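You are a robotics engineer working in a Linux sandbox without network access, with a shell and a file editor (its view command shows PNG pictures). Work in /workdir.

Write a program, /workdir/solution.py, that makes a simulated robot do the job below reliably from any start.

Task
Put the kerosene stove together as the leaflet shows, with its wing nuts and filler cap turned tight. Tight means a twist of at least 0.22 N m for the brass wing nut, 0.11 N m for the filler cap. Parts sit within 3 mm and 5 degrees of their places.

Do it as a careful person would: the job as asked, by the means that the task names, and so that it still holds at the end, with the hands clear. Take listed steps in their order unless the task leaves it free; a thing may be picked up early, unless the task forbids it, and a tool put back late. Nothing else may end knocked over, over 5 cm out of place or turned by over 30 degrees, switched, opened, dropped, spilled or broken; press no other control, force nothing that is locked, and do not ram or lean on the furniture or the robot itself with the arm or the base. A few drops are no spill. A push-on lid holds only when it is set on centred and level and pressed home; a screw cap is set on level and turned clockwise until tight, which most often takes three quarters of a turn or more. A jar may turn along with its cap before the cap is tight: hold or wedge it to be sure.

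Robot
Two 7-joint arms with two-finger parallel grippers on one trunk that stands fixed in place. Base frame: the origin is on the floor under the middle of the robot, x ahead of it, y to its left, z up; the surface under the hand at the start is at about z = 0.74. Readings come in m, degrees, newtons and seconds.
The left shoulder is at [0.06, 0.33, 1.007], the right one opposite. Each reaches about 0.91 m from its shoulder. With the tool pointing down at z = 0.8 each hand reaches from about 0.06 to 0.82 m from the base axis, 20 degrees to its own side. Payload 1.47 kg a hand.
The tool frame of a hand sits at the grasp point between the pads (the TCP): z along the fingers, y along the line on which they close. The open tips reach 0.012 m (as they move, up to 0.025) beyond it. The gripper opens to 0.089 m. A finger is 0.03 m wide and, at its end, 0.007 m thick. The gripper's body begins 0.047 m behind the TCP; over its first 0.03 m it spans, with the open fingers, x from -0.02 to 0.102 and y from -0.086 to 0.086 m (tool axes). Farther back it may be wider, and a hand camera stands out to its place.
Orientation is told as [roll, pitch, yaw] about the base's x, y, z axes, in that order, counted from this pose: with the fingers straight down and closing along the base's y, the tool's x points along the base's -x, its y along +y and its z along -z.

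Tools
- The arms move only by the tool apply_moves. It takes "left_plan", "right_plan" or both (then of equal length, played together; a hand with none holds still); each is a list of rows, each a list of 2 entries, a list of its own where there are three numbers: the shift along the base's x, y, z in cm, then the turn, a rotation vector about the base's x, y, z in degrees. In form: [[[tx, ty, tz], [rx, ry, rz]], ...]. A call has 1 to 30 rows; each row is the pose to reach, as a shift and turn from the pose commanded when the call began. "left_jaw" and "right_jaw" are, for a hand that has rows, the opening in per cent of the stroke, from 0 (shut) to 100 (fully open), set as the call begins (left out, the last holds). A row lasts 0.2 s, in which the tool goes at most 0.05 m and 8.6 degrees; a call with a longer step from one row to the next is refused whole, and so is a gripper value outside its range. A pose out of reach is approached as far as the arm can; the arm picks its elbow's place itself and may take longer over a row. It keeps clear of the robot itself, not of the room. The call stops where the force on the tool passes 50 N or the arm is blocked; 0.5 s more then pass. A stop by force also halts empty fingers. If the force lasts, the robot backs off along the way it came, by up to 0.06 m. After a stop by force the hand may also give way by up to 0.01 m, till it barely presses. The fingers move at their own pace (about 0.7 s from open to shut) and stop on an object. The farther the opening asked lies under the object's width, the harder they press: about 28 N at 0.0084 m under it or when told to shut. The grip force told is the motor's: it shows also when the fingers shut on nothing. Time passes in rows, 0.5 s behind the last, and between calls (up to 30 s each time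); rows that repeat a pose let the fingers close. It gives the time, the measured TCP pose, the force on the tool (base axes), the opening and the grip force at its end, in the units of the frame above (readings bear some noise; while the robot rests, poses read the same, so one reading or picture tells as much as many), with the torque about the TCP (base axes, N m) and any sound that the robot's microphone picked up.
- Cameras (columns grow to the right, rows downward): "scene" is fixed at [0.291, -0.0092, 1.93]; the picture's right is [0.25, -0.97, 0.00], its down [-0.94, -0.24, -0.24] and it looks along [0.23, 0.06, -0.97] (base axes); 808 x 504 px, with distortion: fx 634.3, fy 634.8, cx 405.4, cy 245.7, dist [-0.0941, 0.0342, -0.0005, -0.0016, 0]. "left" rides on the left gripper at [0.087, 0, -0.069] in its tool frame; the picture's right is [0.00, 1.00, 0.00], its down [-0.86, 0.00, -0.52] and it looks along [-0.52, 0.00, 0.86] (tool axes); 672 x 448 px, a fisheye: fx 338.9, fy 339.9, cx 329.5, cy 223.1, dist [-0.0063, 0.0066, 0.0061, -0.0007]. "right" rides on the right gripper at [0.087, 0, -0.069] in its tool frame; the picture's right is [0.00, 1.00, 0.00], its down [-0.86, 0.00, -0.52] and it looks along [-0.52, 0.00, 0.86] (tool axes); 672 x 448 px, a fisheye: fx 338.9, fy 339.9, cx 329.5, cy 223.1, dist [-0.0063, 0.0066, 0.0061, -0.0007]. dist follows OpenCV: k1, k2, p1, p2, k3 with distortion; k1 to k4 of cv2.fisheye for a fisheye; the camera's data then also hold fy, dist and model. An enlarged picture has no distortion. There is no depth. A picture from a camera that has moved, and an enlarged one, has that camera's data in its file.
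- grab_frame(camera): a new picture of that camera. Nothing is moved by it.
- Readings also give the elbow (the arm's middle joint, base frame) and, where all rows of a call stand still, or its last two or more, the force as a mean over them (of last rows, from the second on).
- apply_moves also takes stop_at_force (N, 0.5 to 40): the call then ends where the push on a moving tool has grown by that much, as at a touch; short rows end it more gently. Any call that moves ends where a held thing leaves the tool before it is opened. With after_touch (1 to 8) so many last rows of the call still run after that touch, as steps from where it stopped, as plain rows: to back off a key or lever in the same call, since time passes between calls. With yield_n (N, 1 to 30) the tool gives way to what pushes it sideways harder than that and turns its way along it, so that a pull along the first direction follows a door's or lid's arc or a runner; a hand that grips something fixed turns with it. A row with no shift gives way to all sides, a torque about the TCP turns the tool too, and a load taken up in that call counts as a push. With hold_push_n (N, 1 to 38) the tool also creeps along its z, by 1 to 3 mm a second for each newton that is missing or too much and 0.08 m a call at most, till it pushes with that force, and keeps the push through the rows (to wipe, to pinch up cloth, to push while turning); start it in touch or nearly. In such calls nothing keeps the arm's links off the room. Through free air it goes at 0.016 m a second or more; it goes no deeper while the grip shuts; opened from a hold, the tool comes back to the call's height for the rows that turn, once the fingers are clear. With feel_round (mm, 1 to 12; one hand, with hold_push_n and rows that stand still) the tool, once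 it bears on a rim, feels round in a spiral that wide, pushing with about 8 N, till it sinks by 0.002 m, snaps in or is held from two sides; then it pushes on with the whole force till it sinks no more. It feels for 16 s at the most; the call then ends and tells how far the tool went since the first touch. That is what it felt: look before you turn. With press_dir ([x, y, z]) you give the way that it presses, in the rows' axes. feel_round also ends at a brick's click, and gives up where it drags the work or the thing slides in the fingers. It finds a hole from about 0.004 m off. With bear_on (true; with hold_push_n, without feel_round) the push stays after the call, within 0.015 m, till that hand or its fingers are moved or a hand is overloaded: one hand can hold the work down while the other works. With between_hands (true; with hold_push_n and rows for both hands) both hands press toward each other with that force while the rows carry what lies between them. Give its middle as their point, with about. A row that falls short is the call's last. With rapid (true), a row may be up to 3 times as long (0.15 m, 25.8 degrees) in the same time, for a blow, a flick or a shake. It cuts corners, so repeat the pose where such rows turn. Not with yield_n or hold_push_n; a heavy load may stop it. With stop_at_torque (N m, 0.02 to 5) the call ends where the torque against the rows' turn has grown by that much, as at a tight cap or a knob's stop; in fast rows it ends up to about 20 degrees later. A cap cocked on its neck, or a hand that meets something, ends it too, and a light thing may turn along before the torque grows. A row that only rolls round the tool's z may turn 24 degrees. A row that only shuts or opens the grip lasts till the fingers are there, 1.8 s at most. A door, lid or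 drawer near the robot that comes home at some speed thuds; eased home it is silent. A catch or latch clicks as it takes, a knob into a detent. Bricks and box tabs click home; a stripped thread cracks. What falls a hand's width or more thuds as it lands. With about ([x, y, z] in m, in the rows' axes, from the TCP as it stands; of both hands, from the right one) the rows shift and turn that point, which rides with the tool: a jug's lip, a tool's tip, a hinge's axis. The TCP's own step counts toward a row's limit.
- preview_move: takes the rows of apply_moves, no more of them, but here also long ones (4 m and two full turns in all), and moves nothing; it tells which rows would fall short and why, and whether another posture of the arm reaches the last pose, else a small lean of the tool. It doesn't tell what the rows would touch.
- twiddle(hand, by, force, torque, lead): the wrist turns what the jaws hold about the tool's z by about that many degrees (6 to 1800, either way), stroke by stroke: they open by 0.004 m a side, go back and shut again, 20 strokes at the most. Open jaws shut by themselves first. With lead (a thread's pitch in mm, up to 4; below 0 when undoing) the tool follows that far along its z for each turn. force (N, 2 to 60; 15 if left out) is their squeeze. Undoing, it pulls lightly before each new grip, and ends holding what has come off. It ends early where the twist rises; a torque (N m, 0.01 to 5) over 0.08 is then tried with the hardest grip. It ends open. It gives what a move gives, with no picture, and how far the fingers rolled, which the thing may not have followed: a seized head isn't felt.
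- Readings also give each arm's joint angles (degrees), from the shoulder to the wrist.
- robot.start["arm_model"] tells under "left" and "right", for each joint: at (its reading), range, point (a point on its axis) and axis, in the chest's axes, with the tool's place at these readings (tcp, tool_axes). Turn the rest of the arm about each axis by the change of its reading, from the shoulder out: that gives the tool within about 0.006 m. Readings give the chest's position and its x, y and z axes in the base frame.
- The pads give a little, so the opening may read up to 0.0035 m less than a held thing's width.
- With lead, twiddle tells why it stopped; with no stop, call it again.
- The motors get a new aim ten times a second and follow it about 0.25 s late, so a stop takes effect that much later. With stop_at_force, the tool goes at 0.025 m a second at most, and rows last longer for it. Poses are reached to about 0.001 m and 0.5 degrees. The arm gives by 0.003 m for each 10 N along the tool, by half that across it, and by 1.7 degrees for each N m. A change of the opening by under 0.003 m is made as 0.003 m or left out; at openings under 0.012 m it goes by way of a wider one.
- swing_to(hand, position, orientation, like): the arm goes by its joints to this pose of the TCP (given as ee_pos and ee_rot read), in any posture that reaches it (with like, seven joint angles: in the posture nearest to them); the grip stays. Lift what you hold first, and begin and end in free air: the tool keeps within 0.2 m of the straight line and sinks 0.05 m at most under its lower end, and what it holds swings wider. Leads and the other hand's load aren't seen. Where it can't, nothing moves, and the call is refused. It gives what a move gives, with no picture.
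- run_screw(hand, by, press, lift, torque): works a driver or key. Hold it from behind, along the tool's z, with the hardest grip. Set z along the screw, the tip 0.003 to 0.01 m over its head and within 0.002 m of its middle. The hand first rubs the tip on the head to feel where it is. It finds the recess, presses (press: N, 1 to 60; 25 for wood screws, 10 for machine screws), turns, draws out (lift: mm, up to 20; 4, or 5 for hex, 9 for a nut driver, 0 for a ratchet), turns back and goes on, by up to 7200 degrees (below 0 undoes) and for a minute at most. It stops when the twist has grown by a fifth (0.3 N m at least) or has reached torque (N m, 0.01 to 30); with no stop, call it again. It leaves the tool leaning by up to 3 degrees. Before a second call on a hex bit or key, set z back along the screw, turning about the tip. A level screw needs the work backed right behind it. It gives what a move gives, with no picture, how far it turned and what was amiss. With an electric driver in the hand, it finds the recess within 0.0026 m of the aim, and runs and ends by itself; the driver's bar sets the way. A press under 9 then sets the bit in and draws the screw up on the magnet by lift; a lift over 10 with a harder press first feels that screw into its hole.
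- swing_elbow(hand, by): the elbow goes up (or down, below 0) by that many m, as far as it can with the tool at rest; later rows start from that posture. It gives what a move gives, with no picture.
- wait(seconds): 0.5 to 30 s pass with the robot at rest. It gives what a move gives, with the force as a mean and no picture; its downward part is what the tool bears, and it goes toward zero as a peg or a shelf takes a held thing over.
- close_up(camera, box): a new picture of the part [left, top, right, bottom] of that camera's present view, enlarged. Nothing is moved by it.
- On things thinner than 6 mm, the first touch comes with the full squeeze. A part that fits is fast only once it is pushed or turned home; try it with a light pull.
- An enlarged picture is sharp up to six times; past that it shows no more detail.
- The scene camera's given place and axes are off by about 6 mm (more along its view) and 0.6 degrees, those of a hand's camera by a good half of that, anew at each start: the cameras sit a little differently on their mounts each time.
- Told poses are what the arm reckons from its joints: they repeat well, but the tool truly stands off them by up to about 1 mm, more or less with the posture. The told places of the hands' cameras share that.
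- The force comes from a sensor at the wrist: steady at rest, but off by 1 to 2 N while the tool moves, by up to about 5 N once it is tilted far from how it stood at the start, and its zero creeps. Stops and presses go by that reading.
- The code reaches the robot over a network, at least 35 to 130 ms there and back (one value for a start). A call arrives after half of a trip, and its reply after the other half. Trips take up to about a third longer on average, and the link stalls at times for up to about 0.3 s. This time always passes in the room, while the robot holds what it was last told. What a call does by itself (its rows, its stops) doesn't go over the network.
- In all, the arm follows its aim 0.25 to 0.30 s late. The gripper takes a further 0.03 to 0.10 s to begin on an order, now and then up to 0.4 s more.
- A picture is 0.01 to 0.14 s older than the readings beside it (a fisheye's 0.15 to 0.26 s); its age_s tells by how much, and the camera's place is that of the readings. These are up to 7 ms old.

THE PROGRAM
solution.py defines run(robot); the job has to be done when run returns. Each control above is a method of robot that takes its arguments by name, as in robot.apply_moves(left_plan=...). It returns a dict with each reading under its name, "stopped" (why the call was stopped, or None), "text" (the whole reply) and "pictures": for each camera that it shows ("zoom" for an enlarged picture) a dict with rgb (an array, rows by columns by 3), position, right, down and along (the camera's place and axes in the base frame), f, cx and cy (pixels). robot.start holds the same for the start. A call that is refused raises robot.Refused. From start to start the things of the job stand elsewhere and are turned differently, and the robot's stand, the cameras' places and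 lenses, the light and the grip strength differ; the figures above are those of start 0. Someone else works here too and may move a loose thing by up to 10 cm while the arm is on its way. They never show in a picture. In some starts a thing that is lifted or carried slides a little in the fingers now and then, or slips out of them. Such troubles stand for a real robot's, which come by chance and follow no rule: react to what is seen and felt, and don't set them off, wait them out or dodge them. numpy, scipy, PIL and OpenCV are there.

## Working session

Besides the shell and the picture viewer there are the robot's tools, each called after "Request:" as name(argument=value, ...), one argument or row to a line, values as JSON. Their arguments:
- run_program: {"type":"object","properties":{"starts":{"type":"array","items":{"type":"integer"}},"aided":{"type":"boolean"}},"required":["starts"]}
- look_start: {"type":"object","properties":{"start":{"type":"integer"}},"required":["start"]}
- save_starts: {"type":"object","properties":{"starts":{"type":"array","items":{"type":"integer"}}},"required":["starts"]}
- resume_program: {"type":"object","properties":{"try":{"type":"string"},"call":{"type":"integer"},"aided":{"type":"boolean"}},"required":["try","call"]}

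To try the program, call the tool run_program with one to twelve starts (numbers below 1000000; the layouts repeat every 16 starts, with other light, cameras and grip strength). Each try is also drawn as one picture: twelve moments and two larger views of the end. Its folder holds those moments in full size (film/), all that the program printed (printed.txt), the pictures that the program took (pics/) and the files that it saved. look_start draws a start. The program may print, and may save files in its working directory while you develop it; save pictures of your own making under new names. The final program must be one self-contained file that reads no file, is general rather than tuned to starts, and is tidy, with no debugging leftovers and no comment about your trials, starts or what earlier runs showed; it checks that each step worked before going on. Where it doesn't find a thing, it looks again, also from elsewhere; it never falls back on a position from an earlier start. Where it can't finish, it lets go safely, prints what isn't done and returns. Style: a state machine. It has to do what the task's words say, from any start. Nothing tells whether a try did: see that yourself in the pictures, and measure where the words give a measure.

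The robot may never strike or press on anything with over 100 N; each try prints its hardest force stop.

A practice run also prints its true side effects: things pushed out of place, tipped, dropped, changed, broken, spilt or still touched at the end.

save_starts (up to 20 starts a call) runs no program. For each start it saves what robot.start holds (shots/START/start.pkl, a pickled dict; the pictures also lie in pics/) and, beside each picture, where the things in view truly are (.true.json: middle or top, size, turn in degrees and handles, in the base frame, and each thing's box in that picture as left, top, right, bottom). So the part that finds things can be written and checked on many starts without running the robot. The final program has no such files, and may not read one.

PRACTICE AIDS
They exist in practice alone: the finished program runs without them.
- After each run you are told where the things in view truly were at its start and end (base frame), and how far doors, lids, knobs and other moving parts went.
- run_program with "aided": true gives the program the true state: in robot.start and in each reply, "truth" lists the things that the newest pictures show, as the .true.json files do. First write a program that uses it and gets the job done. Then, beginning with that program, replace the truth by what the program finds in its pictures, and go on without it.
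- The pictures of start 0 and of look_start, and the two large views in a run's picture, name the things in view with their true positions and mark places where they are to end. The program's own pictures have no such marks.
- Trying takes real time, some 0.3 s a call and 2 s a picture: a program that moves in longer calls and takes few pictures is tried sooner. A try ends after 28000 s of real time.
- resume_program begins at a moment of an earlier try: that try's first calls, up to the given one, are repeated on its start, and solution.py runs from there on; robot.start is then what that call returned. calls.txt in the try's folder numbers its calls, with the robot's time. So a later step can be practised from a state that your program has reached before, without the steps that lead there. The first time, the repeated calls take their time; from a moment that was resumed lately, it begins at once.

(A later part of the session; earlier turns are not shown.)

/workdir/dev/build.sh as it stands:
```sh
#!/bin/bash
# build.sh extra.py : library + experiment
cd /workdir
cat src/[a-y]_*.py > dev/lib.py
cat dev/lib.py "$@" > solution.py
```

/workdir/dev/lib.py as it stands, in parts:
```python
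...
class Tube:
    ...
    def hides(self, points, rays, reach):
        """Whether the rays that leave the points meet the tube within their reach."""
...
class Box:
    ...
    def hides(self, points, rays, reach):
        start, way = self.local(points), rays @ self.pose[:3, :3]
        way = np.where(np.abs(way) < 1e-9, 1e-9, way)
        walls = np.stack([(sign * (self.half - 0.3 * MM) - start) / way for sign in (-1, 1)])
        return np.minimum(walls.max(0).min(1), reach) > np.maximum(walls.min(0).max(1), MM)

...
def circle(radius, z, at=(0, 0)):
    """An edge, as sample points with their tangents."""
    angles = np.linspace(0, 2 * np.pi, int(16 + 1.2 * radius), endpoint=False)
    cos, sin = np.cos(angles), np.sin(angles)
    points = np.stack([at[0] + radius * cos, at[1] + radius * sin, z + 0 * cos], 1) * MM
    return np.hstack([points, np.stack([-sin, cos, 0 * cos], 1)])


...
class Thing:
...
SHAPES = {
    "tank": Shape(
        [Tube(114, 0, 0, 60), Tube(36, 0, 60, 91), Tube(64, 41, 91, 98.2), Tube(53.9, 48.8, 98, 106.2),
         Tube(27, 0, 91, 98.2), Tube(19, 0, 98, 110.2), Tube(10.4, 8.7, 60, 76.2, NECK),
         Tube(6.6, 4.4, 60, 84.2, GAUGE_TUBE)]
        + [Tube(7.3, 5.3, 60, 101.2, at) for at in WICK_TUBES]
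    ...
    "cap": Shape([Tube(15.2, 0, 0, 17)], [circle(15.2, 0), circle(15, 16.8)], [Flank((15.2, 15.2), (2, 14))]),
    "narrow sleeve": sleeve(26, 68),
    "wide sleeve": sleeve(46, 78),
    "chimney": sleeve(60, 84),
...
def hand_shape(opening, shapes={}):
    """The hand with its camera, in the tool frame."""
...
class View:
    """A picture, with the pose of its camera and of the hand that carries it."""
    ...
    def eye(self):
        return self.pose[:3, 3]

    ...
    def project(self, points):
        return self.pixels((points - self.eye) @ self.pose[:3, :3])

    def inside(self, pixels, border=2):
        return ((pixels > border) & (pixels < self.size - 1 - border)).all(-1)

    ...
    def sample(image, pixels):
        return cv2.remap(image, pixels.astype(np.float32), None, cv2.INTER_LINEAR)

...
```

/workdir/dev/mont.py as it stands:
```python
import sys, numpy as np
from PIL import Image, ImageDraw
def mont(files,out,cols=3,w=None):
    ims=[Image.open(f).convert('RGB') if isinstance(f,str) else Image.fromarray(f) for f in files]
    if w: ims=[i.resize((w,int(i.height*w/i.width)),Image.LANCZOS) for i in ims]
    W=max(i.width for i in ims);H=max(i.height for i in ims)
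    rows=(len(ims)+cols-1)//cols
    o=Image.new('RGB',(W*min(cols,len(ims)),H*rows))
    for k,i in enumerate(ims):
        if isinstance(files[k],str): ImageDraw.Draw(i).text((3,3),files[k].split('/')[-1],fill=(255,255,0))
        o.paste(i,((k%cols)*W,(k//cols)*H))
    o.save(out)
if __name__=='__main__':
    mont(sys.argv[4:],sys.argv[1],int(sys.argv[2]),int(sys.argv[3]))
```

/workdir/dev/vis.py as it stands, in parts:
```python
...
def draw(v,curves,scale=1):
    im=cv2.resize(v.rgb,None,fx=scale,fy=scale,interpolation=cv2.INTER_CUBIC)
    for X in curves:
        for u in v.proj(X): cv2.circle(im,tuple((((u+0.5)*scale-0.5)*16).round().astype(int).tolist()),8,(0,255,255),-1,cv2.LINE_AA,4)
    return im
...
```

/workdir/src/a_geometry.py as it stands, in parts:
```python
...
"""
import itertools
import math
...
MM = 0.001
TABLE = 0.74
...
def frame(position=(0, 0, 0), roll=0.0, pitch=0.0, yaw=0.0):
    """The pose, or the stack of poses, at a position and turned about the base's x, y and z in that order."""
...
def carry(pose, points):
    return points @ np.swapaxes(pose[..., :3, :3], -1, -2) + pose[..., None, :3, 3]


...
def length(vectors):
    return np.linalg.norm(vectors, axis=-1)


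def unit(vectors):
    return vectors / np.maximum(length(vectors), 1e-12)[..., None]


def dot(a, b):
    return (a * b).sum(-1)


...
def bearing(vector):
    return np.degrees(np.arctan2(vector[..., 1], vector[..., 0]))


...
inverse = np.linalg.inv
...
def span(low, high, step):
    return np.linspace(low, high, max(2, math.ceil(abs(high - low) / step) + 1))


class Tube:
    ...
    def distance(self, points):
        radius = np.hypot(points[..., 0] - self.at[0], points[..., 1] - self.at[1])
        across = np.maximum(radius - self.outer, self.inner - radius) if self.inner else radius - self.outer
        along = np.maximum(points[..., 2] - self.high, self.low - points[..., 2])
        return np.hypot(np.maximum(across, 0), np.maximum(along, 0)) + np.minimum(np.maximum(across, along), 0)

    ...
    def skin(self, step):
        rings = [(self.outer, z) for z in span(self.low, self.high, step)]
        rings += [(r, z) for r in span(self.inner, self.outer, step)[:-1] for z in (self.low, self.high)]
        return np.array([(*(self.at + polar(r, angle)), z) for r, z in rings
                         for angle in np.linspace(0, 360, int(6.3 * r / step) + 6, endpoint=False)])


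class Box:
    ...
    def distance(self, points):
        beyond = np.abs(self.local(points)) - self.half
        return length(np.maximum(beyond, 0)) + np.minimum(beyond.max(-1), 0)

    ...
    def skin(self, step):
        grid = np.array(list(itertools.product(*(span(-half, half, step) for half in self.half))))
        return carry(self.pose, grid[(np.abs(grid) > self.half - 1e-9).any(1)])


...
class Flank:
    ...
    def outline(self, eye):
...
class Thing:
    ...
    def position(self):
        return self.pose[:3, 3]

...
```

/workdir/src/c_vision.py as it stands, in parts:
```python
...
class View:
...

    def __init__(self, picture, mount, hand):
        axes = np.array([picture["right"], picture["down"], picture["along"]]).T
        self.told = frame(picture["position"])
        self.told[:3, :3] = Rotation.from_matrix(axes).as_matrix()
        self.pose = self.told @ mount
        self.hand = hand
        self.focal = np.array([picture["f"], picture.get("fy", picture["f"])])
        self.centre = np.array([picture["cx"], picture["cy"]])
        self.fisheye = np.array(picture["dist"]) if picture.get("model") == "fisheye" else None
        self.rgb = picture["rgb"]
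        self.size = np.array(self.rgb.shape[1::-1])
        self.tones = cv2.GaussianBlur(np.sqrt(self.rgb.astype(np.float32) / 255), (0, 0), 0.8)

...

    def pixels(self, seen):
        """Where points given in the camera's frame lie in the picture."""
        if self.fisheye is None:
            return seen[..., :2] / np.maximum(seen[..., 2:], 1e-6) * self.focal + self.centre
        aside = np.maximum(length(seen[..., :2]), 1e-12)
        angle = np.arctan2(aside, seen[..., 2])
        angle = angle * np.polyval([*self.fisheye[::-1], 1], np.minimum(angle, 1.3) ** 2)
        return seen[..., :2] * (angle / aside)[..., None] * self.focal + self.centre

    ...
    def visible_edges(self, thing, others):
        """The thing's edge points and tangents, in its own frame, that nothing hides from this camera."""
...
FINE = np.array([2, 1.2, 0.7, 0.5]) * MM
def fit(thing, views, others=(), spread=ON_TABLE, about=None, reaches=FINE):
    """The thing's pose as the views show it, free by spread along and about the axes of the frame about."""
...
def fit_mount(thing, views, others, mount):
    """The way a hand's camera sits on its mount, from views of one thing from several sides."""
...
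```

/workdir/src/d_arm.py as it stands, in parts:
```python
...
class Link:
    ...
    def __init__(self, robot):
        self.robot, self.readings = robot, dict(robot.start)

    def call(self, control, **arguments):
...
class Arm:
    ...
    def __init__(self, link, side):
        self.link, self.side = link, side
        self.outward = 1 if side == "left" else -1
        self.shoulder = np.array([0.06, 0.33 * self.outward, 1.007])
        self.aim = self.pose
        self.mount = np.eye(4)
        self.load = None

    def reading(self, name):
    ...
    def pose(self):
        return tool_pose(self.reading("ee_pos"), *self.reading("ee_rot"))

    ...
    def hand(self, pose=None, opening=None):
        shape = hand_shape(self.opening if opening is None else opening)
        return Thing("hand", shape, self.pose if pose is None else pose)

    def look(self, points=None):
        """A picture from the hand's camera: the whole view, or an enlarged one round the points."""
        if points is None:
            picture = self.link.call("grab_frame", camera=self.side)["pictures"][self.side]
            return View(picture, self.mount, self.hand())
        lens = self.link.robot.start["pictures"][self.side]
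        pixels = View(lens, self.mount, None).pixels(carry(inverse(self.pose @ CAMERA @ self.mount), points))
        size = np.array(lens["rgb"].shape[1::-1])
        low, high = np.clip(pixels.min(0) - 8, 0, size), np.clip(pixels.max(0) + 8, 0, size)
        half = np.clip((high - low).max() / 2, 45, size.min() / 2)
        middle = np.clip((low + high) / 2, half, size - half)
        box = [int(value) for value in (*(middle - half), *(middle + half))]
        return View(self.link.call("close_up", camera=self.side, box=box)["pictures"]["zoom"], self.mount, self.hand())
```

```bash
cd /workdir; for s in 16 19 25 27; do head -3 runs/014_start$s/calls.txt | cut -c1-420; done; ls runs/014_start25/film | head -20; python dev/mont.py v/a.png 2 700 runs/014_start25/film/*0[01]*  runs/014_start19/film/*0[01]* 2>&1 | tail -1
```

```text
1 3.3 s swing_to
2 7.0 s swing_to
3 9.0 s apply_moves
1 3.4 s swing_to
2 7.4 s swing_to
3 9.2 s apply_moves
1 2.9 s swing_to
2 6.7 s swing_to
3 8.5 s apply_moves
1 3.4 s swing_to
2 7.4 s swing_to
3 9.3 s apply_moves
00_0s.png
01_7s.png
02_7s.png
03_13s.png
04_20s.png
05_20s.png
06_26s.png
07_26s.png
08_33s.png
09_40s.png
10_40s.png
11_41s.png
```

```bash
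cd /workdir; python dev/mont.py v/a.png 2 750 runs/014_start25/film/01_7s.png runs/014_start25/film/03_13s.png runs/014_start19/film/01* runs/014_start16/film/01*
```

```text
(no output)
```

View /workdir/v/a.png

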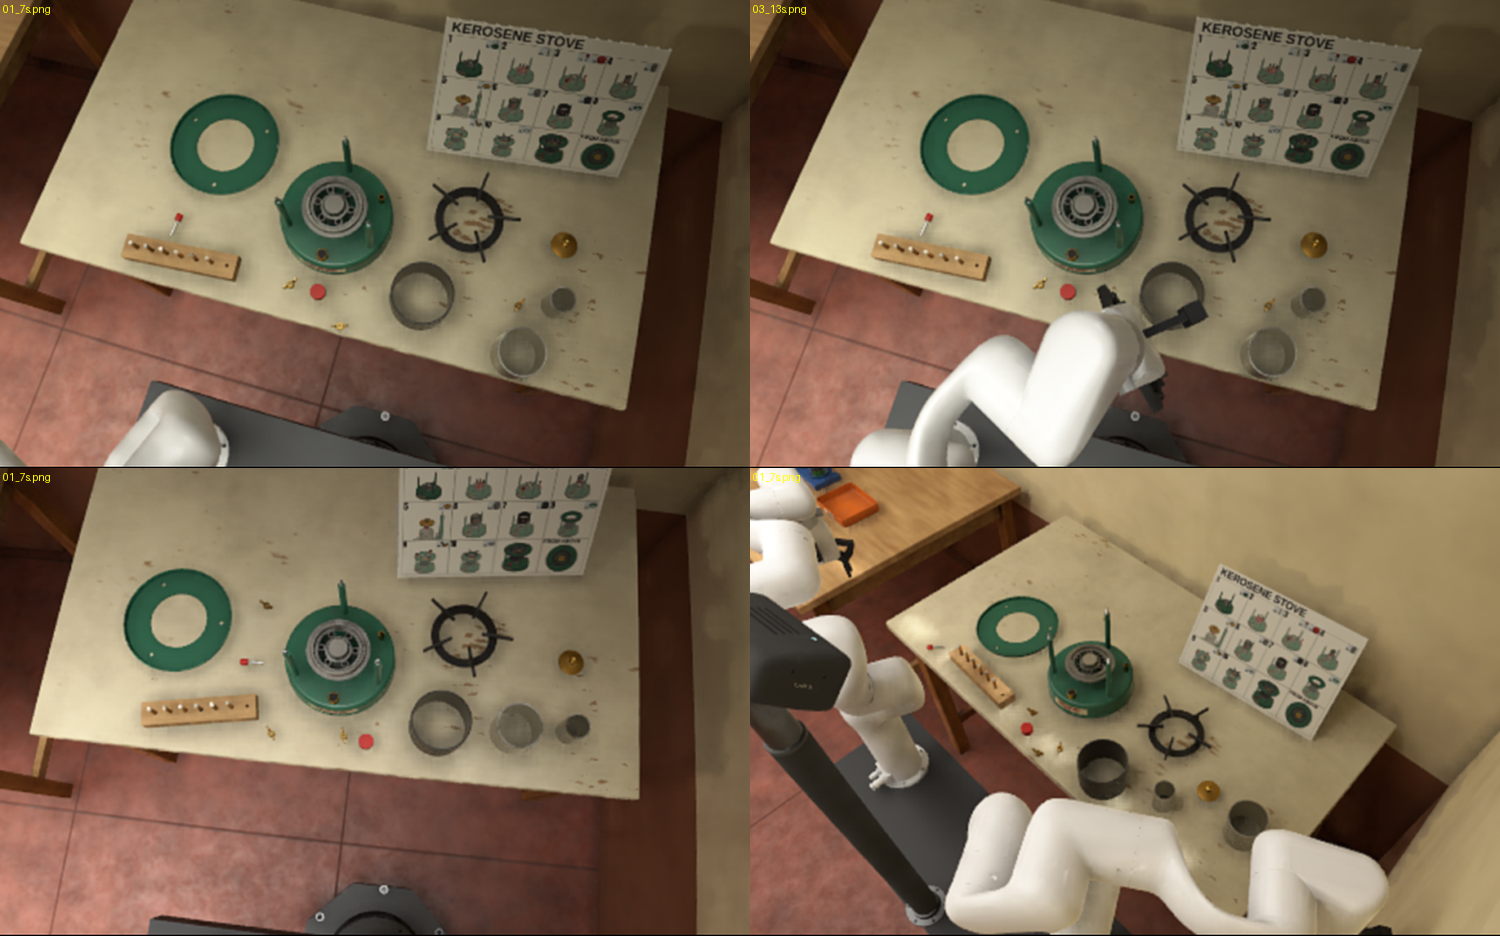

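```bash
cd /workdir; cat > dev/sv.py <<'EOF'
import sys; sys.path.insert(0,'dev')
from lib import *
import pickle,glob
from mont import mont
np.set_printoptions(precision=4,suppress=True,linewidth=150)
def load(d):
    D=pickle.load(open(d+'/survey.pkl','rb'))
    V=[View(e['pic'],np.eye(4),Thing('hand',hand_shape(e['opening']),e['pose'])) for e in D]
    T={}
    for e in D:
        for t in e['truth'] or []: T[(t['name'],tuple(np.round(t['centre'],2)))]=t
    return V,list(T.values())
if __name__=='__main__':
    ims=[]
    for s,k in zip(range(16,28),(1,6,1,3,2,7,0,8,1,6,2,1)):
        V,T=load(f'runs/014_start{s}'); ims.append(V[k].rgb)
        print(s,[(t['name'][-3:],t['centre'][:2]) for t in T if 'nut' in t['name'] or 'cap' in t['name']])
    print({t['name'] for t in T})
    mont(ims,'v/a.png',3,560)
EOF
python dev/sv.py
```

```text
16 [('nut', [0.392, 0.222]), ('nut', [0.366, 0.089])]
17 [('nut', [0.301, 0.428]), ('nut', [0.243, 0.109])]
18 [('nut', [0.409, 0.017]), ('nut', [0.483, 0.007])]
19 [('nut', [0.84, 0.329]), ('nut', [0.558, 0.276])]
20 [('nut', [0.409, 0.457]), ('nut', [0.33, 0.099])]
21 [('nut', [0.283, 0.193]), ('nut', [0.318, -0.029])]
22 [('nut', [0.41, 0.198]), ('nut', [0.39, 0.122])]
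23 [('nut', [0.428, 0.177]), ('nut', [0.473, 0.127])]
24 [('nut', [0.342, -0.086]), ('nut', [0.314, 0.25])]
25 [('nut', [0.419, 0.255]), ('nut', [0.498, -0.202])]
26 [('nut', [0.36, 0.247]), ('nut', [0.356, 0.197]), ('nut', [0.37, 0.139]), ('cap', [0.387, 0.008])]
27 [('nut', [0.682, 0.583]), ('nut', [0.559, 0.249])]
{'stove wick', 'fuel dipstick', 'wide flame sleeve', 'narrow flame sleeve', 'stove tank', 'stove top plate', 'pan ring', 'brass wing nut', 'stove chimney', 'flame spreader'}
```

View /workdir/v/a.png

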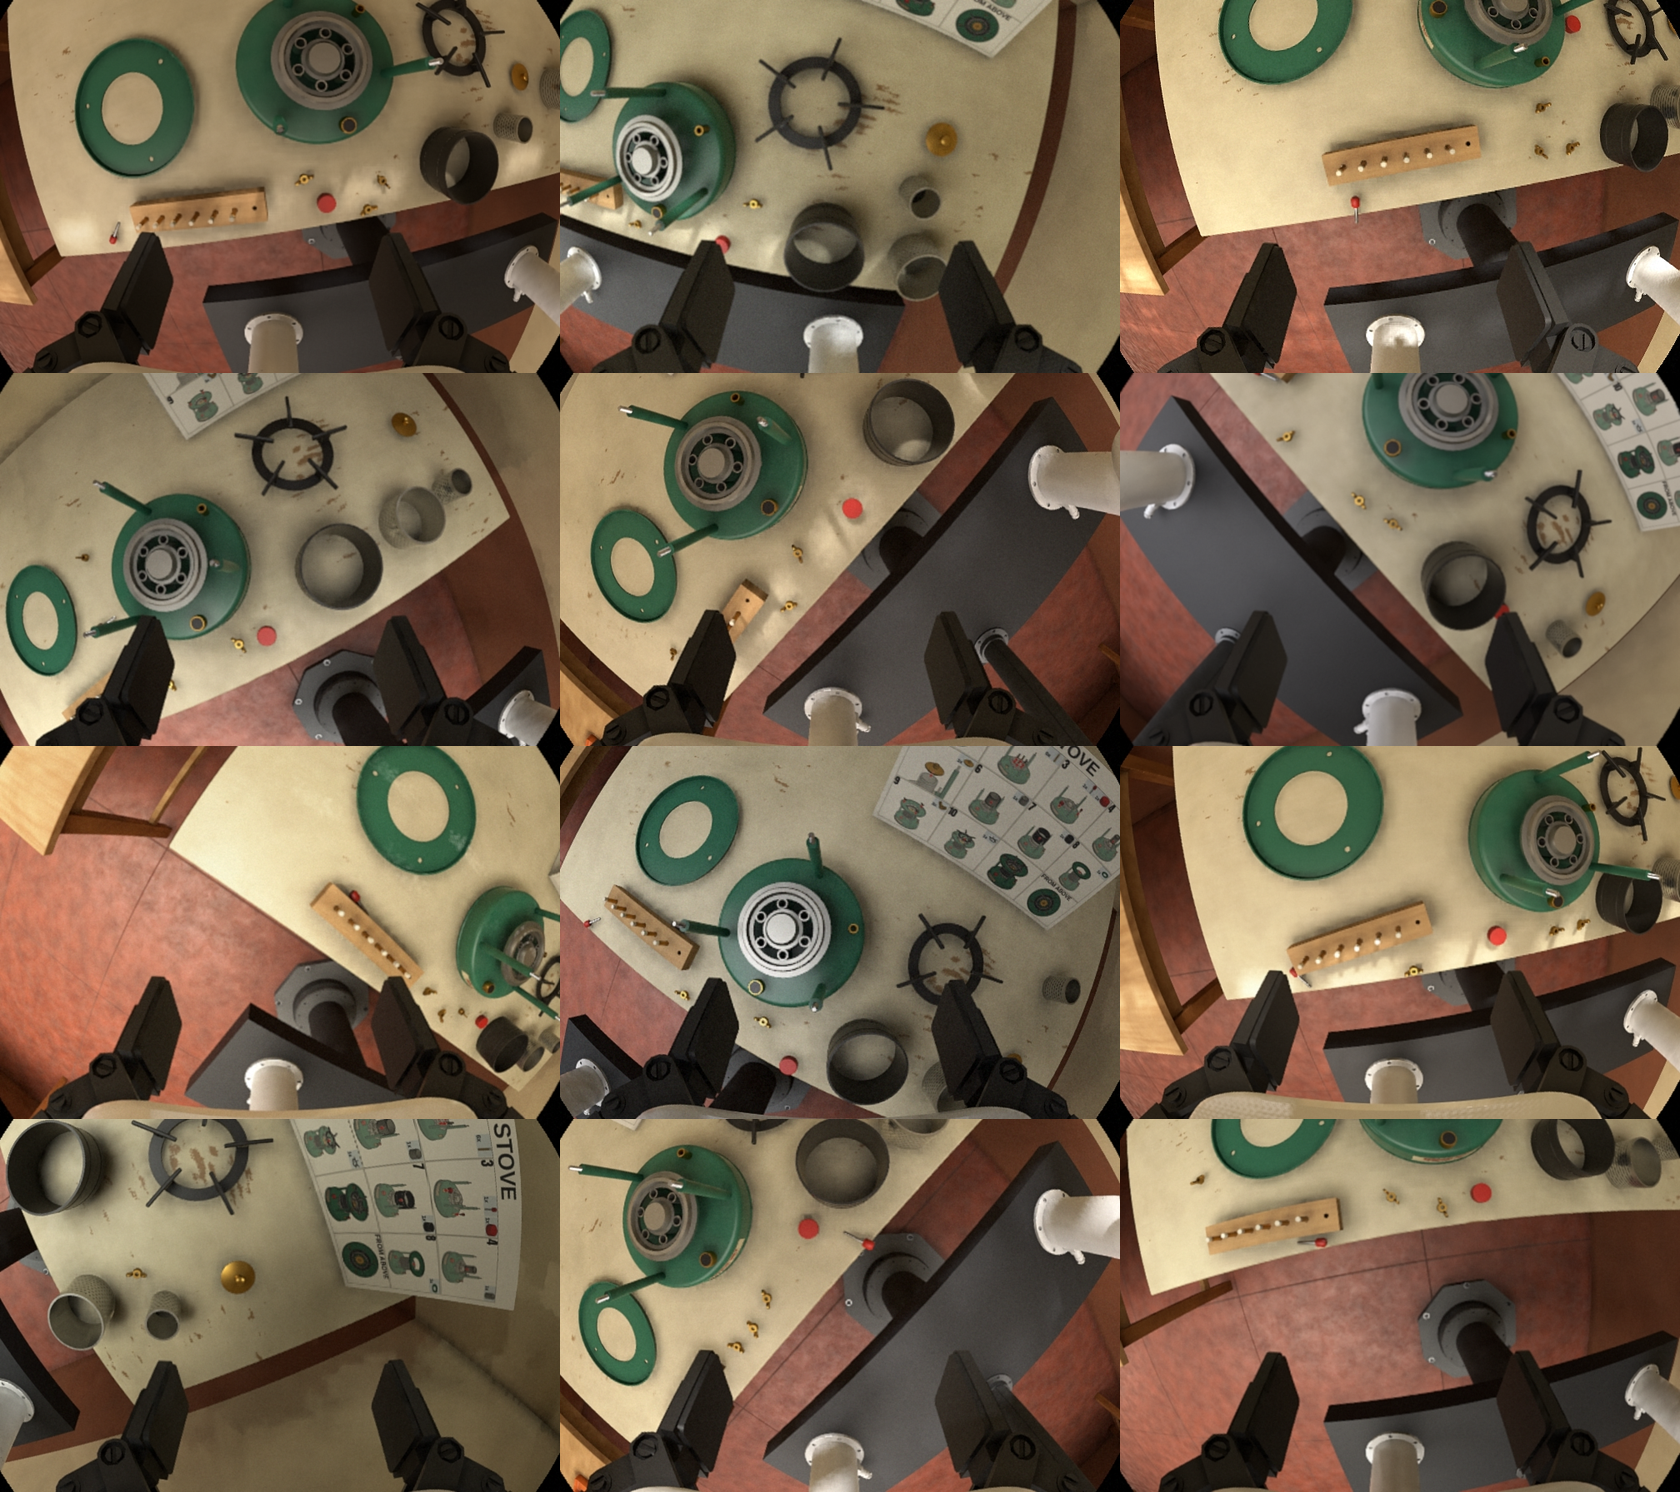

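```bash
cd /workdir; cat > dev/col.py <<'EOF'
from sv import *
S={}
for s in range(16,28):
    V,T=load(f'runs/014_start{s}')
    for side,vs in (('l',V[:5]),('r',V[5:])):
        tabs=[]
        for v in vs:
            g=np.stack(np.meshgrid(np.arange(.3,.8,.01),np.arange(-.45,.5,.01),[.74]),-1).reshape(-1,3)
            p=v.project(g); p=p[v.inside(p)]; c=v.sample(v.rgb,p[None])[0].astype(float)+4
            ok=(c[:,1]/c[:,0]>.72)&(c[:,1]/c[:,0]<1.15)&(c[:,1]>70)
            tabs.append(np.median(c[ok],0))
        tab=np.median(tabs,0)
        print(s,side,tab,np.array(tabs)[:,1].round())
        for v in vs:
            for t in T:
                c=np.array([*t['centre'][:2],.74]); n=t['name']; P=None
                def ring(r,z): return c+circle(r,z)[:,:3]
                if 'plate' in n: P=ring(80,3)
                if 'tank' in n: P=ring(85,60)
                if 'nut' in n: P=ring(5,9)
                if 'spreader' in n: P=ring(18,10)
                if 'cap' in n: P=ring(8,17)
                if 'pan' in n: P=ring(63,10)
                if 'wick' in n: P=c+np.array([[.012,0,.03],[-.012,0,.03]])
                if P is None: continue
                P=P[~v.hand.hides(P,v.eye)]
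                p=v.project(P); p=p[v.inside(p,20)]
                if len(p)==0: continue
                col=np.log((v.sample(v.rgb,p[None])[0].astype(float)+4)/tab)
                S.setdefault(n,[]).append(np.median(np.c_[col[:,0]-col[:,1],col[:,2]-col[:,1],col[:,1]],0))
            x0=min(t['centre'][0] for t in T)
            for n,P in (('floor',np.array([[x0-.09,y,.74] for y in (.55,.6,.65)])),('table',np.array([[x0+.4,y,.74] for y in (.15,.2,.25,.3,.6,.7)]))):
                P=P[~v.hand.hides(P,v.eye)]
                p=v.project(P); p=p[v.inside(p,20)]
                if len(p)==0: continue
                col=np.log((v.sample(v.rgb,p[None])[0].astype(float)+4)/tab)
                S.setdefault(n,[]).append(np.median(np.c_[col[:,0]-col[:,1],col[:,2]-col[:,1],col[:,1]],0))
np.set_printoptions(precision=2)
for n,a in S.items(): print(n,len(a),*np.percentile(a,[5,50,95],axis=0).T)
EOF
cd dev; sed -i "s#sys.path.insert(0,'dev')#sys.path.insert(0,'/workdir/dev')#" sv.py; cd ..; PYTHONPATH=dev python dev/col.py | tail -21
```

```text
Traceback (most recent call last):
  File "/workdir/dev/col.py", line 1, in <module>
    from sv import *
  File "/workdir/dev/sv.py", line 2, in <module>
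    from lib import *
  File "/workdir/dev/lib.py", line 11, in <module>
    import cv2
ModuleNotFoundError: No module named 'cv2'
```

```bash
cd /workdir; python dev/col.py | tail -21
```

```text
22 l [184. 163. 121.] [163. 159. 165. 148. 168.]
22 r [173. 154. 114.] [160. 154. 150. 154. 150.]
23 l [182. 160. 138.] [177. 160. 181. 147. 150.]
23 r [145. 134. 111.] [148. 134. 132. 140. 131.]
24 l [179. 157. 116.] [171. 156. 163. 143. 157.]
24 r [186. 164. 122.] [164. 157. 148. 182. 170.]
25 l [131. 120.  92.] [124. 125. 120. 103. 115.]
25 r [137. 126.  98.] [154. 134. 122. 126. 126.]
26 l [184. 164. 124.] [164. 142. 169. 150. 164.]
26 r [171.  148.5 114. ] [158. 153. 141. 148. 142.]
27 l [163. 145. 111.] [144. 145. 170. 156. 144.]
27 r [145. 129. 100.] [145. 124. 129. 129. 140.]
stove tank 104 [-0.67 -0.48 -0.29] [-0.08 -0.02  0.08] [-0.78 -0.61 -0.4 ]
stove wick 307 [0.05 0.14 0.17] [-0.2  -0.12 -0.03] [-0.3  -0.09  0.11]
flame spreader 67 [0.18 0.28 0.32] [-0.98 -0.85 -0.56] [-0.86 -0.63 -0.08]
stove top plate 79 [-0.75 -0.63 -0.39] [-0.07 -0.04  0.07] [-0.52 -0.42 -0.22]
pan ring 99 [-0.06  0.01  0.04] [-0.03  0.02  0.15] [-1.62 -1.27 -0.65]
brass wing nut 140 [-0.03  0.1   0.22] [-0.64 -0.28 -0.01] [-0.75 -0.14  0.25]
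floor 23 [0.22 0.29 0.43] [-0.01  0.1   0.16] [-0.97 -0.32 -0.13]
table 76 [-0.08 -0.    0.09] [-0.05 -0.01  0.03] [-0.59  0.05  0.2 ]
filler cap 8 [0.25 0.82 1.22] [-0.06  0.11  0.18] [-1.7  -1.01 -0.49]
```

```bash
cd /workdir; cat >> src/c_vision.py <<'EOF'


def ramp(values, low, high):
    return np.clip((values - low) / (high - low), 0, 1)


COLOURS = {
    "green": lambda red, blue, light: ramp(-red, 0.1, 0.3),
    "red": lambda red, blue, light: ramp(red, 0.4, 0.65),
    "brass": lambda red, blue, light: ramp(-blue, 0.12, 0.45) * ramp(-red, -0.5, -0.35),
    "wood": lambda red, blue, light: ramp(red, 0.04, 0.11) * ramp(-blue, 0.0, 0.08) * ramp(blue, -0.6, -0.4),
    "black": lambda red, blue, light: ramp(-light, 0.4, 0.9) * ramp(-np.abs(red), -0.3, -0.15),
    "table": lambda red, blue, light: (ramp(-np.abs(red), -0.17, -0.1) * ramp(-np.abs(blue), -0.16, -0.08)
                                       * ramp(light, -0.8, -0.55)),
}


@dataclass
class Looks:
    """How a part shows from above: round edges and a coloured band at one level (all in mm)."""
    level: float
    circles: tuple = ()
    colour: str = None
    band: tuple = (0, 0)
    half_length: float = 0
    symmetry: float = 0


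LOOKS = {
    "tank": Looks(98, (27, 41, 64), symmetry=360),
    "plate": Looks(7, (62, 120), "green", (66, 116), symmetry=120),
    "pan ring": Looks(10, (54, 72), "black", (56, 70), symmetry=72),
    "chimney": Looks(84, (57, 60)),
    "wide sleeve": Looks(78, (43, 46)),
    "narrow sleeve": Looks(68, (23, 26)),
    "spreader": Looks(9, (28,), "brass", (0, 26)),
    "rack": Looks(30, (), "wood", (0, 18), half_length=95, symmetry=180),
    "cap": Looks(17, (15,), "red", (0, 14)),
    "dipstick": Looks(8, (), "red", (0, 7), symmetry=360),
    "nut": Looks(9, (), "brass", (0, 8), symmetry=180),
}
CELL = 2 * MM


def table_colour(views):
    """The colour that one camera gives to the bare table."""
    points = np.array(list(itertools.product(span(0.3, 0.8, 0.01), span(-0.45, 0.45, 0.01), [TABLE])))
    colours = np.vstack([view.sample(view.rgb, pixels[view.inside(pixels)][None])[0]
                         for view in views for pixels in [view.project(points)]]) + 4.0
    ratio = colours[:, 1] / colours[:, 0]
    plain = colours[(ratio > 0.72) & (ratio < 1.15)]
    return np.median(plain[plain[:, 1] > np.percentile(plain[:, 1], 35)], 0)


def coloured(rgb, white, colour):
    """How much each pixel has the colour, from 0 to 1, judged against the table's."""
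    red, green, blue = np.moveaxis(np.log((rgb + np.float32(4)) / white.astype(np.float32)), -1, 0)
    return COLOURS[colour](red - green, blue - green, green)


def from_above(views, window, level):
    """For each view, the window of a level plane as it shows from straight above, and the weight of each cell."""
    cells = np.stack(np.meshgrid(*(np.arange(low, high, CELL) for low, high in zip(*window)), [TABLE + level],
                                 indexing="ij"), -1)[:, :, 0].astype(np.float32)
    for view in views:
        pixels = view.project(cells)
        weight = view.sample(view.open_field, pixels) * (view.focal[0] / length(cells - view.eye) ** 2) ** 2
        if weight.any():
            shrink = max(0.3, 0.4 * CELL * view.focal[0] / (view.eye[2] - TABLE - level))
            yield view, view.sample(cv2.GaussianBlur(view.rgb, (0, 0), shrink), pixels), weight.astype(np.float32)


def votes(looks, views, window):
    """How much each cell of the window looks like the part's middle, and the best turn of a long part there."""
    sums, total = 0, 1e-3
    for view, rgb, weight in from_above(views, window, looks.level * MM):
        tones = np.sqrt(rgb / np.float32(255))
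        down, right = (cv2.Sobel(tones, -1, dx, 1 - dx) / 8 for dx in (0, 1))
        strength = dot(down, down) + dot(right, right) + 0.02 ** 2
        layers = [(dot(down, down) - dot(right, right)) / strength, 2 * dot(down, right) / strength,
                  coloured(rgb, view.white, looks.colour) if looks.colour else 0 * weight]
        sums, total = sums + np.array(layers) * weight, total + weight
    if np.isscalar(sums):
        return np.zeros((1, 1)), np.zeros((1, 1))
    layers = (sums / total).astype(np.float32)
    extent = int((max([*looks.circles, looks.band[1]]) + looks.half_length + 16) * MM / CELL)
    x, y = np.mgrid[-extent:extent + 1, -extent:extent + 1] * CELL / MM

    def spread(layer, kernel):
        return cv2.filter2D(layer, -1, kernel.astype(np.float32), borderType=cv2.BORDER_CONSTANT)

    parts, turns = [], np.zeros(layers[0].shape)
    if looks.circles:
        rings = sum(np.exp(-((np.hypot(x, y) - radius) / 1.5) ** 2) for radius in looks.circles)
        angle = 2 * np.arctan2(y, x)
        parts.append(spread(layers[0], rings * np.cos(angle) / rings.sum())
                     + spread(layers[1], rings * np.sin(angle) / rings.sum()))
    if looks.colour:
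        yaws, scores = np.arange(0, 180 if looks.half_length else 1, 4), []
        for cos, sin in (polar(1, yaw) for yaw in yaws):
            radius = np.hypot(np.maximum(np.abs(x * cos + y * sin) - looks.half_length, 0), y * cos - x * sin)
            band = (radius >= looks.band[0]) & (radius <= looks.band[1])
            rim = (radius > looks.band[1] + 5) & (radius < looks.band[1] + 14)
            scores.append(spread(layers[2], band / band.sum() - rim / rim.sum()))
        parts.append(np.max(scores, 0))
        turns = yaws[np.argmax(scores, 0)]
    return np.prod(np.maximum(parts, 0), 0) ** (1 / len(parts)), turns


def resting(kind):
    """The pose of a part that lies on the table, relative to the spot under the middle that it is found by."""
    if kind == "dipstick":
        return frame((0, 0, 7.8 * MM), pitch=83) @ frame((0, 0, -42.25 * MM))
    return np.eye(4)


def best_turn(thing, spot, views, yaws):
    """The turn about the spot at which the thing's edges lie on the most contrast."""
    rest = inverse(spot) @ thing.pose
    above = carry(inverse(thing.pose), thing.position[None] + (0, 0, 9))[0]
    edges = np.vstack([thing.shape.edges] + [flank.outline(above) for flank in thing.shape.flanks])
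    poses, score = spot @ frame(yaw=yaws) @ rest, 0
    for view in views:
        pixels = view.project(carry(poses, edges[:, :3]))
        along = unit(view.project(carry(poses, edges[:, :3] + 0.1 * MM * edges[:, 3:])) - pixels)
        reach = max(1.2, 0.8 * MM * view.focal[0] / length(thing.position - view.eye))
        across, lengthwise = (length(view.sample(view.tones, pixels + way) - view.sample(view.tones, pixels - way))
                              for way in (reach * along[..., ::-1] * (1, -1), reach * along))
        clear = view.sample(view.open_field, pixels)
        score = score + (clear * (np.minimum(across, 0.25) - np.minimum(lengthwise, 0.25))).mean(1)
    return poses[np.argmax(score)]


def clearest(views, point, others, count=3):
    """The views that show the point best."""
    def sharpness(view):
        pixel = view.project(point[None])
        hidden = any(thing.hides(point[None], view.eye)[0] for thing in others)
        shown = view.inside(pixel, 15)[0] and view.sample(view.open_field, pixel[None])[0, 0] > 0.5 and not hidden
        return shown * view.focal[0] * (view.eye[2] - point[2]) / length(view.eye - point) ** 2
    return sorted((view for view in views if sharpness(view) > 0), key=sharpness, reverse=True)[:count]


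def search(kind, views, others, window, count=1):
    """The likeliest things of a kind that stand or lie within the window, best first, each with its score."""
    looks, shape = LOOKS[kind], SHAPES[kind]
    window = np.array(window) + np.array([[-1], [1]]) * (shape.radius + 0.015)
    scores, turns = votes(looks, views, window)
    found = []
    for _ in range(count + 6):
        cell = np.unravel_index(np.argmax(scores), scores.shape)
        vote = float(scores[cell])
        if vote < 0.06 or (len(found) >= count and vote < 0.6 * found[count - 1][0]):
            break
        cv2.circle(scores, (int(cell[1]), int(cell[0])), int(max(0.022, 0.6 * shape.radius) / CELL), 0, -1)
        spot = frame((*(window[0] + CELL * np.array(cell)), TABLE), yaw=turns[cell])
        thing = Thing(kind, shape, spot @ resting(kind))
        near = [other for other in others if length(other.position - thing.position) < 0.45]
        chosen = clearest(views, spot[:3, 3] + (0, 0, looks.level * MM), near)
        if not chosen or any(other.distance(spot[None, :3, 3] + (0, 0, 2 * MM))[0] < 2 * MM for other in near):
            continue
        if looks.symmetry and not looks.half_length:
            thing.pose = best_turn(thing, spot, chosen, np.arange(0, looks.symmetry, 1.5))
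        thing.pose, match = fit_on_table(thing, chosen, near, np.r_[3 * MM, FINE])
        if any(other.distance(carry(thing.pose, shape.skin)).min() < -4 * MM for other in near):
            continue
        found = sorted(found + [(vote * math.sqrt(match.share), thing)], key=lambda entry: -entry[0])
    return found[:count]


def fit_on_table(thing, views, others, reaches=FINE):
    """The pose of a thing that rests on the table."""
    if thing.kind != "dipstick":
        return fit(thing, views, others, reaches=reaches)
    head = frame(carry(thing.pose, np.array([[0, 0, 42.25 * MM]]))[0], yaw=bearing(thing.pose[:3, 2]))
    return fit(thing, views, others, (5 * MM, 5 * MM, 0.2 * MM, 0.01, 1.5, 10), head, reaches)
EOF
python - <<'EOF'
s=open('/workdir/src/c_vision.py').read()
s=s.replace('''    def __init__(self, picture, mount, hand):
''','''    def __init__(self, picture, hand, mount, white):
''').replace('''        self.hand = hand
''','''        self.hand, self.white = hand, white
''').replace('''    def pixels(self, seen):
''','''    @functools.cached_property
    def open_field(self):
        """1 where the picture shows the room, 0 where the hand or the lens's rim is in the way."""
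        field = (cv2.blur(self.rgb.max(2), (5, 5)) > 3).astype(np.uint8)
        for solid in self.hand.shape.solids:
            pixels = self.project(carry(self.hand.pose, solid.skin(0.02)))
            cv2.fillConvexPoly(field, cv2.convexHull(np.clip(pixels, -3000, 3000).astype(np.int32)), 0)
        return cv2.erode(field, np.ones((9, 9), np.uint8), borderValue=0).astype(np.float32)

    def pixels(self, seen):
''')
open('/workdir/src/c_vision.py','w').write(s)
s=open('/workdir/src/a_geometry.py').read()
s=s.replace("import itertools","import functools\nimport itertools")
open('/workdir/src/a_geometry.py','w').write(s)
s=open('/workdir/src/d_arm.py').read()
s=s.replace("View(picture, self.mount, self.hand())","View(picture, self.hand(), self.mount, self.white)").replace("View(lens, self.mount, None)","View(lens, None, self.mount, self.white)")
s=s.replace('''        return View(self.link.call("close_up", camera=self.side, box=box)["pictures"]["zoom"], self.mount, self.hand())''','''        picture = self.link.call("close_up", camera=self.side, box=box)["pictures"]["zoom"]
        return View(picture, self.hand(), self.mount, self.white)''').replace("        self.load = None\n","        self.white = None\n        self.load = None\n")
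open('/workdir/src/d_arm.py','w').write(s)
s=open('/workdir/dev/sv.py').read()
s=s.replace("View(e['pic'],np.eye(4),Thing('hand',hand_shape(e['opening']),e['pose'])) for e in D]","View(e['pic'],Thing('hand',hand_shape(e['opening']),e['pose']),np.eye(4),None) for e in D]\n    for vs in (V[:5],V[5:]):\n        w=table_colour(vs)\n        for v in vs: v.white=w")
s=s.replace("if __name__","""def draw(v,things,scale=1,others=()):
    im=cv2.resize(v.rgb,None,fx=scale,fy=scale,interpolation=cv2.INTER_CUBIC)
    for t in things:
        e=v.visible_edges(t,[o for o in others if o is not t])
        for u in v.project(carry(t.pose,e[:,:3])): cv2.circle(im,tuple((((u+0.5)*scale-0.5)*16).round().astype(int).tolist()),8,(0,255,255),-1,cv2.LINE_AA,4)
    return im
if __name__""")
open('/workdir/dev/sv.py','w').write(s)
EOF
dev/build.sh; cat > dev/det.py <<'EOF'
from sv import *
import time
NAMES={'tank':'tank','plate':'plate','pan ring':'pan ring','chimney':'chimney','wide sleeve':'wide','narrow sleeve':'narrow','spreader':'spreader','rack':'xx','cap':'cap','dipstick':'dipstick','nut':'nut'}
W=((0.18,-0.6),(0.9,0.72))
ims=[]
for s in map(int,sys.argv[1:]):
    V,T=load(glob.glob(f'runs/*_start{s}/survey.pkl')[0][:-11]); t0=time.time()
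    (sc,tank),=search('tank',V[:5],[],W)
    for vs in (V[:5],V[5:]):
        p,m,ma=fit_mount(tank,clearest(vs,tank.position+(0,0,.1),[],5),[],np.eye(4))
        for v in vs: v.pose=v.told@m
        if vs[0] is V[0]: tank.pose=p
    things=[]; o=f'{s}'
    for k in LOOKS:
        n=3 if k=='nut' else 1
        F=search(k,V,things,W,n+1)
        for i,(sc,t) in enumerate(F):
            c=t.position[:2] if k!='dipstick' else carry(t.pose,np.array([[0,0,.0255]]))[0,:2]
            e=min([length(c-tt['centre'][:2]) for tt in T if NAMES[k] in tt['name']]+[.099])
            o+=f' {k[:3]} {sc:.2f}({e*1000:.0f})' if i<n else f'/{sc:.2f}'
        things+=[t for sc,t in F[:n]]
    print(o,round(time.time()-t0))
    ims+=[draw(V[1],things,1.3,things),draw(V[6],things,1.3,things)]
mont(ims[:4],'v/a.png',2)
EOF
python dev/det.py 16 18 19 27
```

```text
16 tan 0.64(2)/0.10 pla 0.70(2)/0.05 pan 0.61(11)/0.21 chi 0.63(2)/0.17 wid 0.59(4)/0.17 nar 0.62(3)/0.26 spr 0.75(4)/0.12 rac 0.25(99)/0.19 cap 0.75(99)/0.15 dip 0.80(3)/0.15 nut 0.53(56) nut 0.49(2) nut 0.46(2) 13
18 tan 0.56(2)/0.12 pla 0.58(2)/0.04 pan 0.49(12)/0.15 chi 0.50(4)/0.16 wid 0.50(4)/0.16 nar 0.51(4)/0.23 spr 0.71(5)/0.14 rac 0.26(99)/0.22 cap 0.52(99)/0.18 dip 0.76(2)/0.19 nut 0.47(2) nut 0.41(4) nut 0.39(68)/0.16 14
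19 tan 0.50(1)/0.11 pla 0.73(0)/0.02 pan 0.51(10)/0.15 chi 0.53(1)/0.16 wid 0.48(3)/0.20 nar 0.56(5)/0.16 spr 0.72(2)/0.13 rac 0.23(99)/0.21 cap 0.67(99)/0.15 dip 0.50(2)/0.25 nut 0.53(1) nut 0.45(2) nut 0.44(99) 14
27 tan 0.49(3)/0.11 pla 0.53(3) pan 0.36(6)/0.16 chi 0.36(2)/0.15 wid 0.38(2)/0.19 nar 0.42(7)/0.15 spr 0.55(7)/0.10 rac 0.18(99)/0.16 cap 0.49(99)/0.13 dip 0.59(2)/0.25 nut 0.50(2) nut 0.29(3) nut 0.26(79) 13
```

View /workdir/v/a.png

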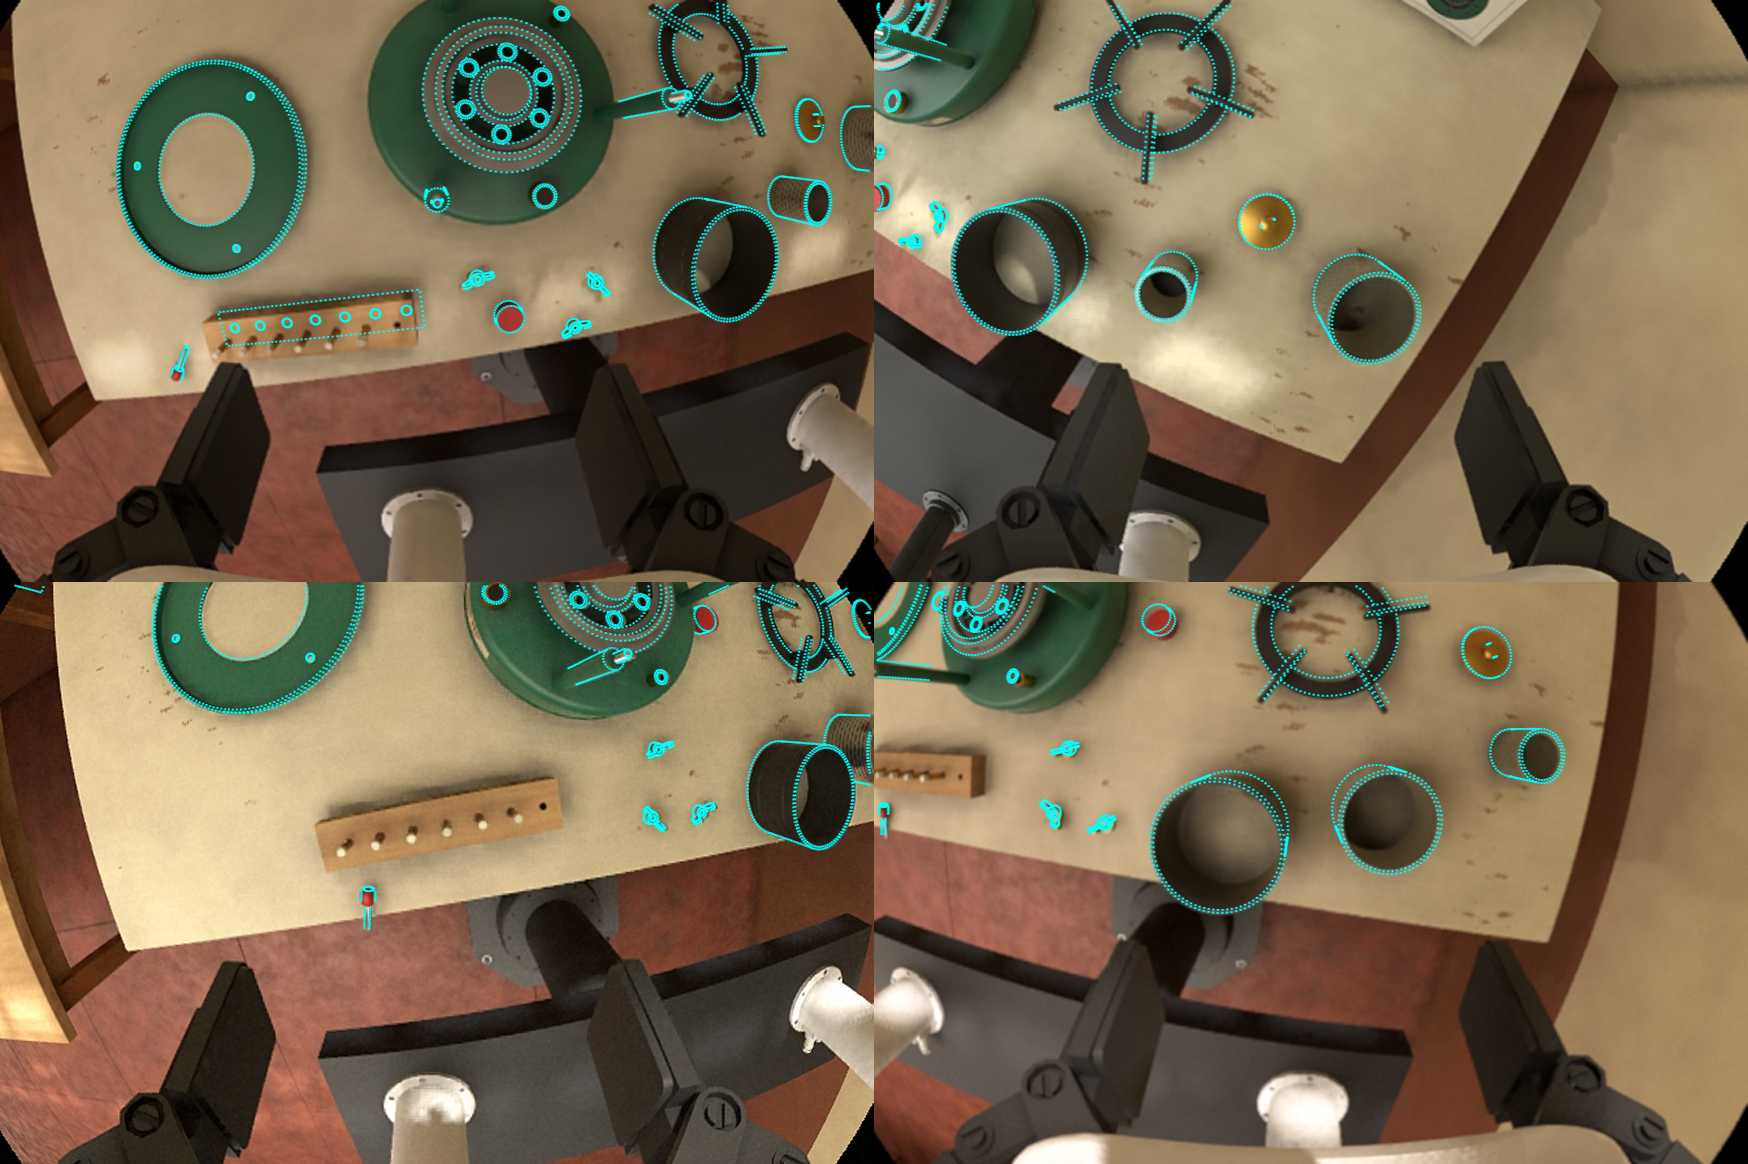

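```bash
cd /workdir; cat > dev/t.py <<'EOF'
from sv import *
ims=[]
for s,c in ((18,(.443,.247)),(27,(.555,.444))):
    V,T=load(f'runs/014_start{s}')
    for z in (0.03,0.0):
      for k in ((1,) if z else (0,)):
        g=np.stack(np.meshgrid(c[0]+np.arange(.06,-.06,-.0003),c[1]+np.arange(.15,-.15,-.0003),[.74+z],indexing='ij'),-1)[:,:,0]
        im=V[k].sample(V[k].rgb,V[k].project(g)); w=coloured(im,V[k].white,'wood')
        im[::100,::4]=255; im[::4,::100]=255
        ims+=[im,np.repeat((w*255).astype(np.uint8)[...,None],3,2)]
mont(ims,'v/a.png',2,700)
EOF
python dev/t.py
```

```text
(no output)
```

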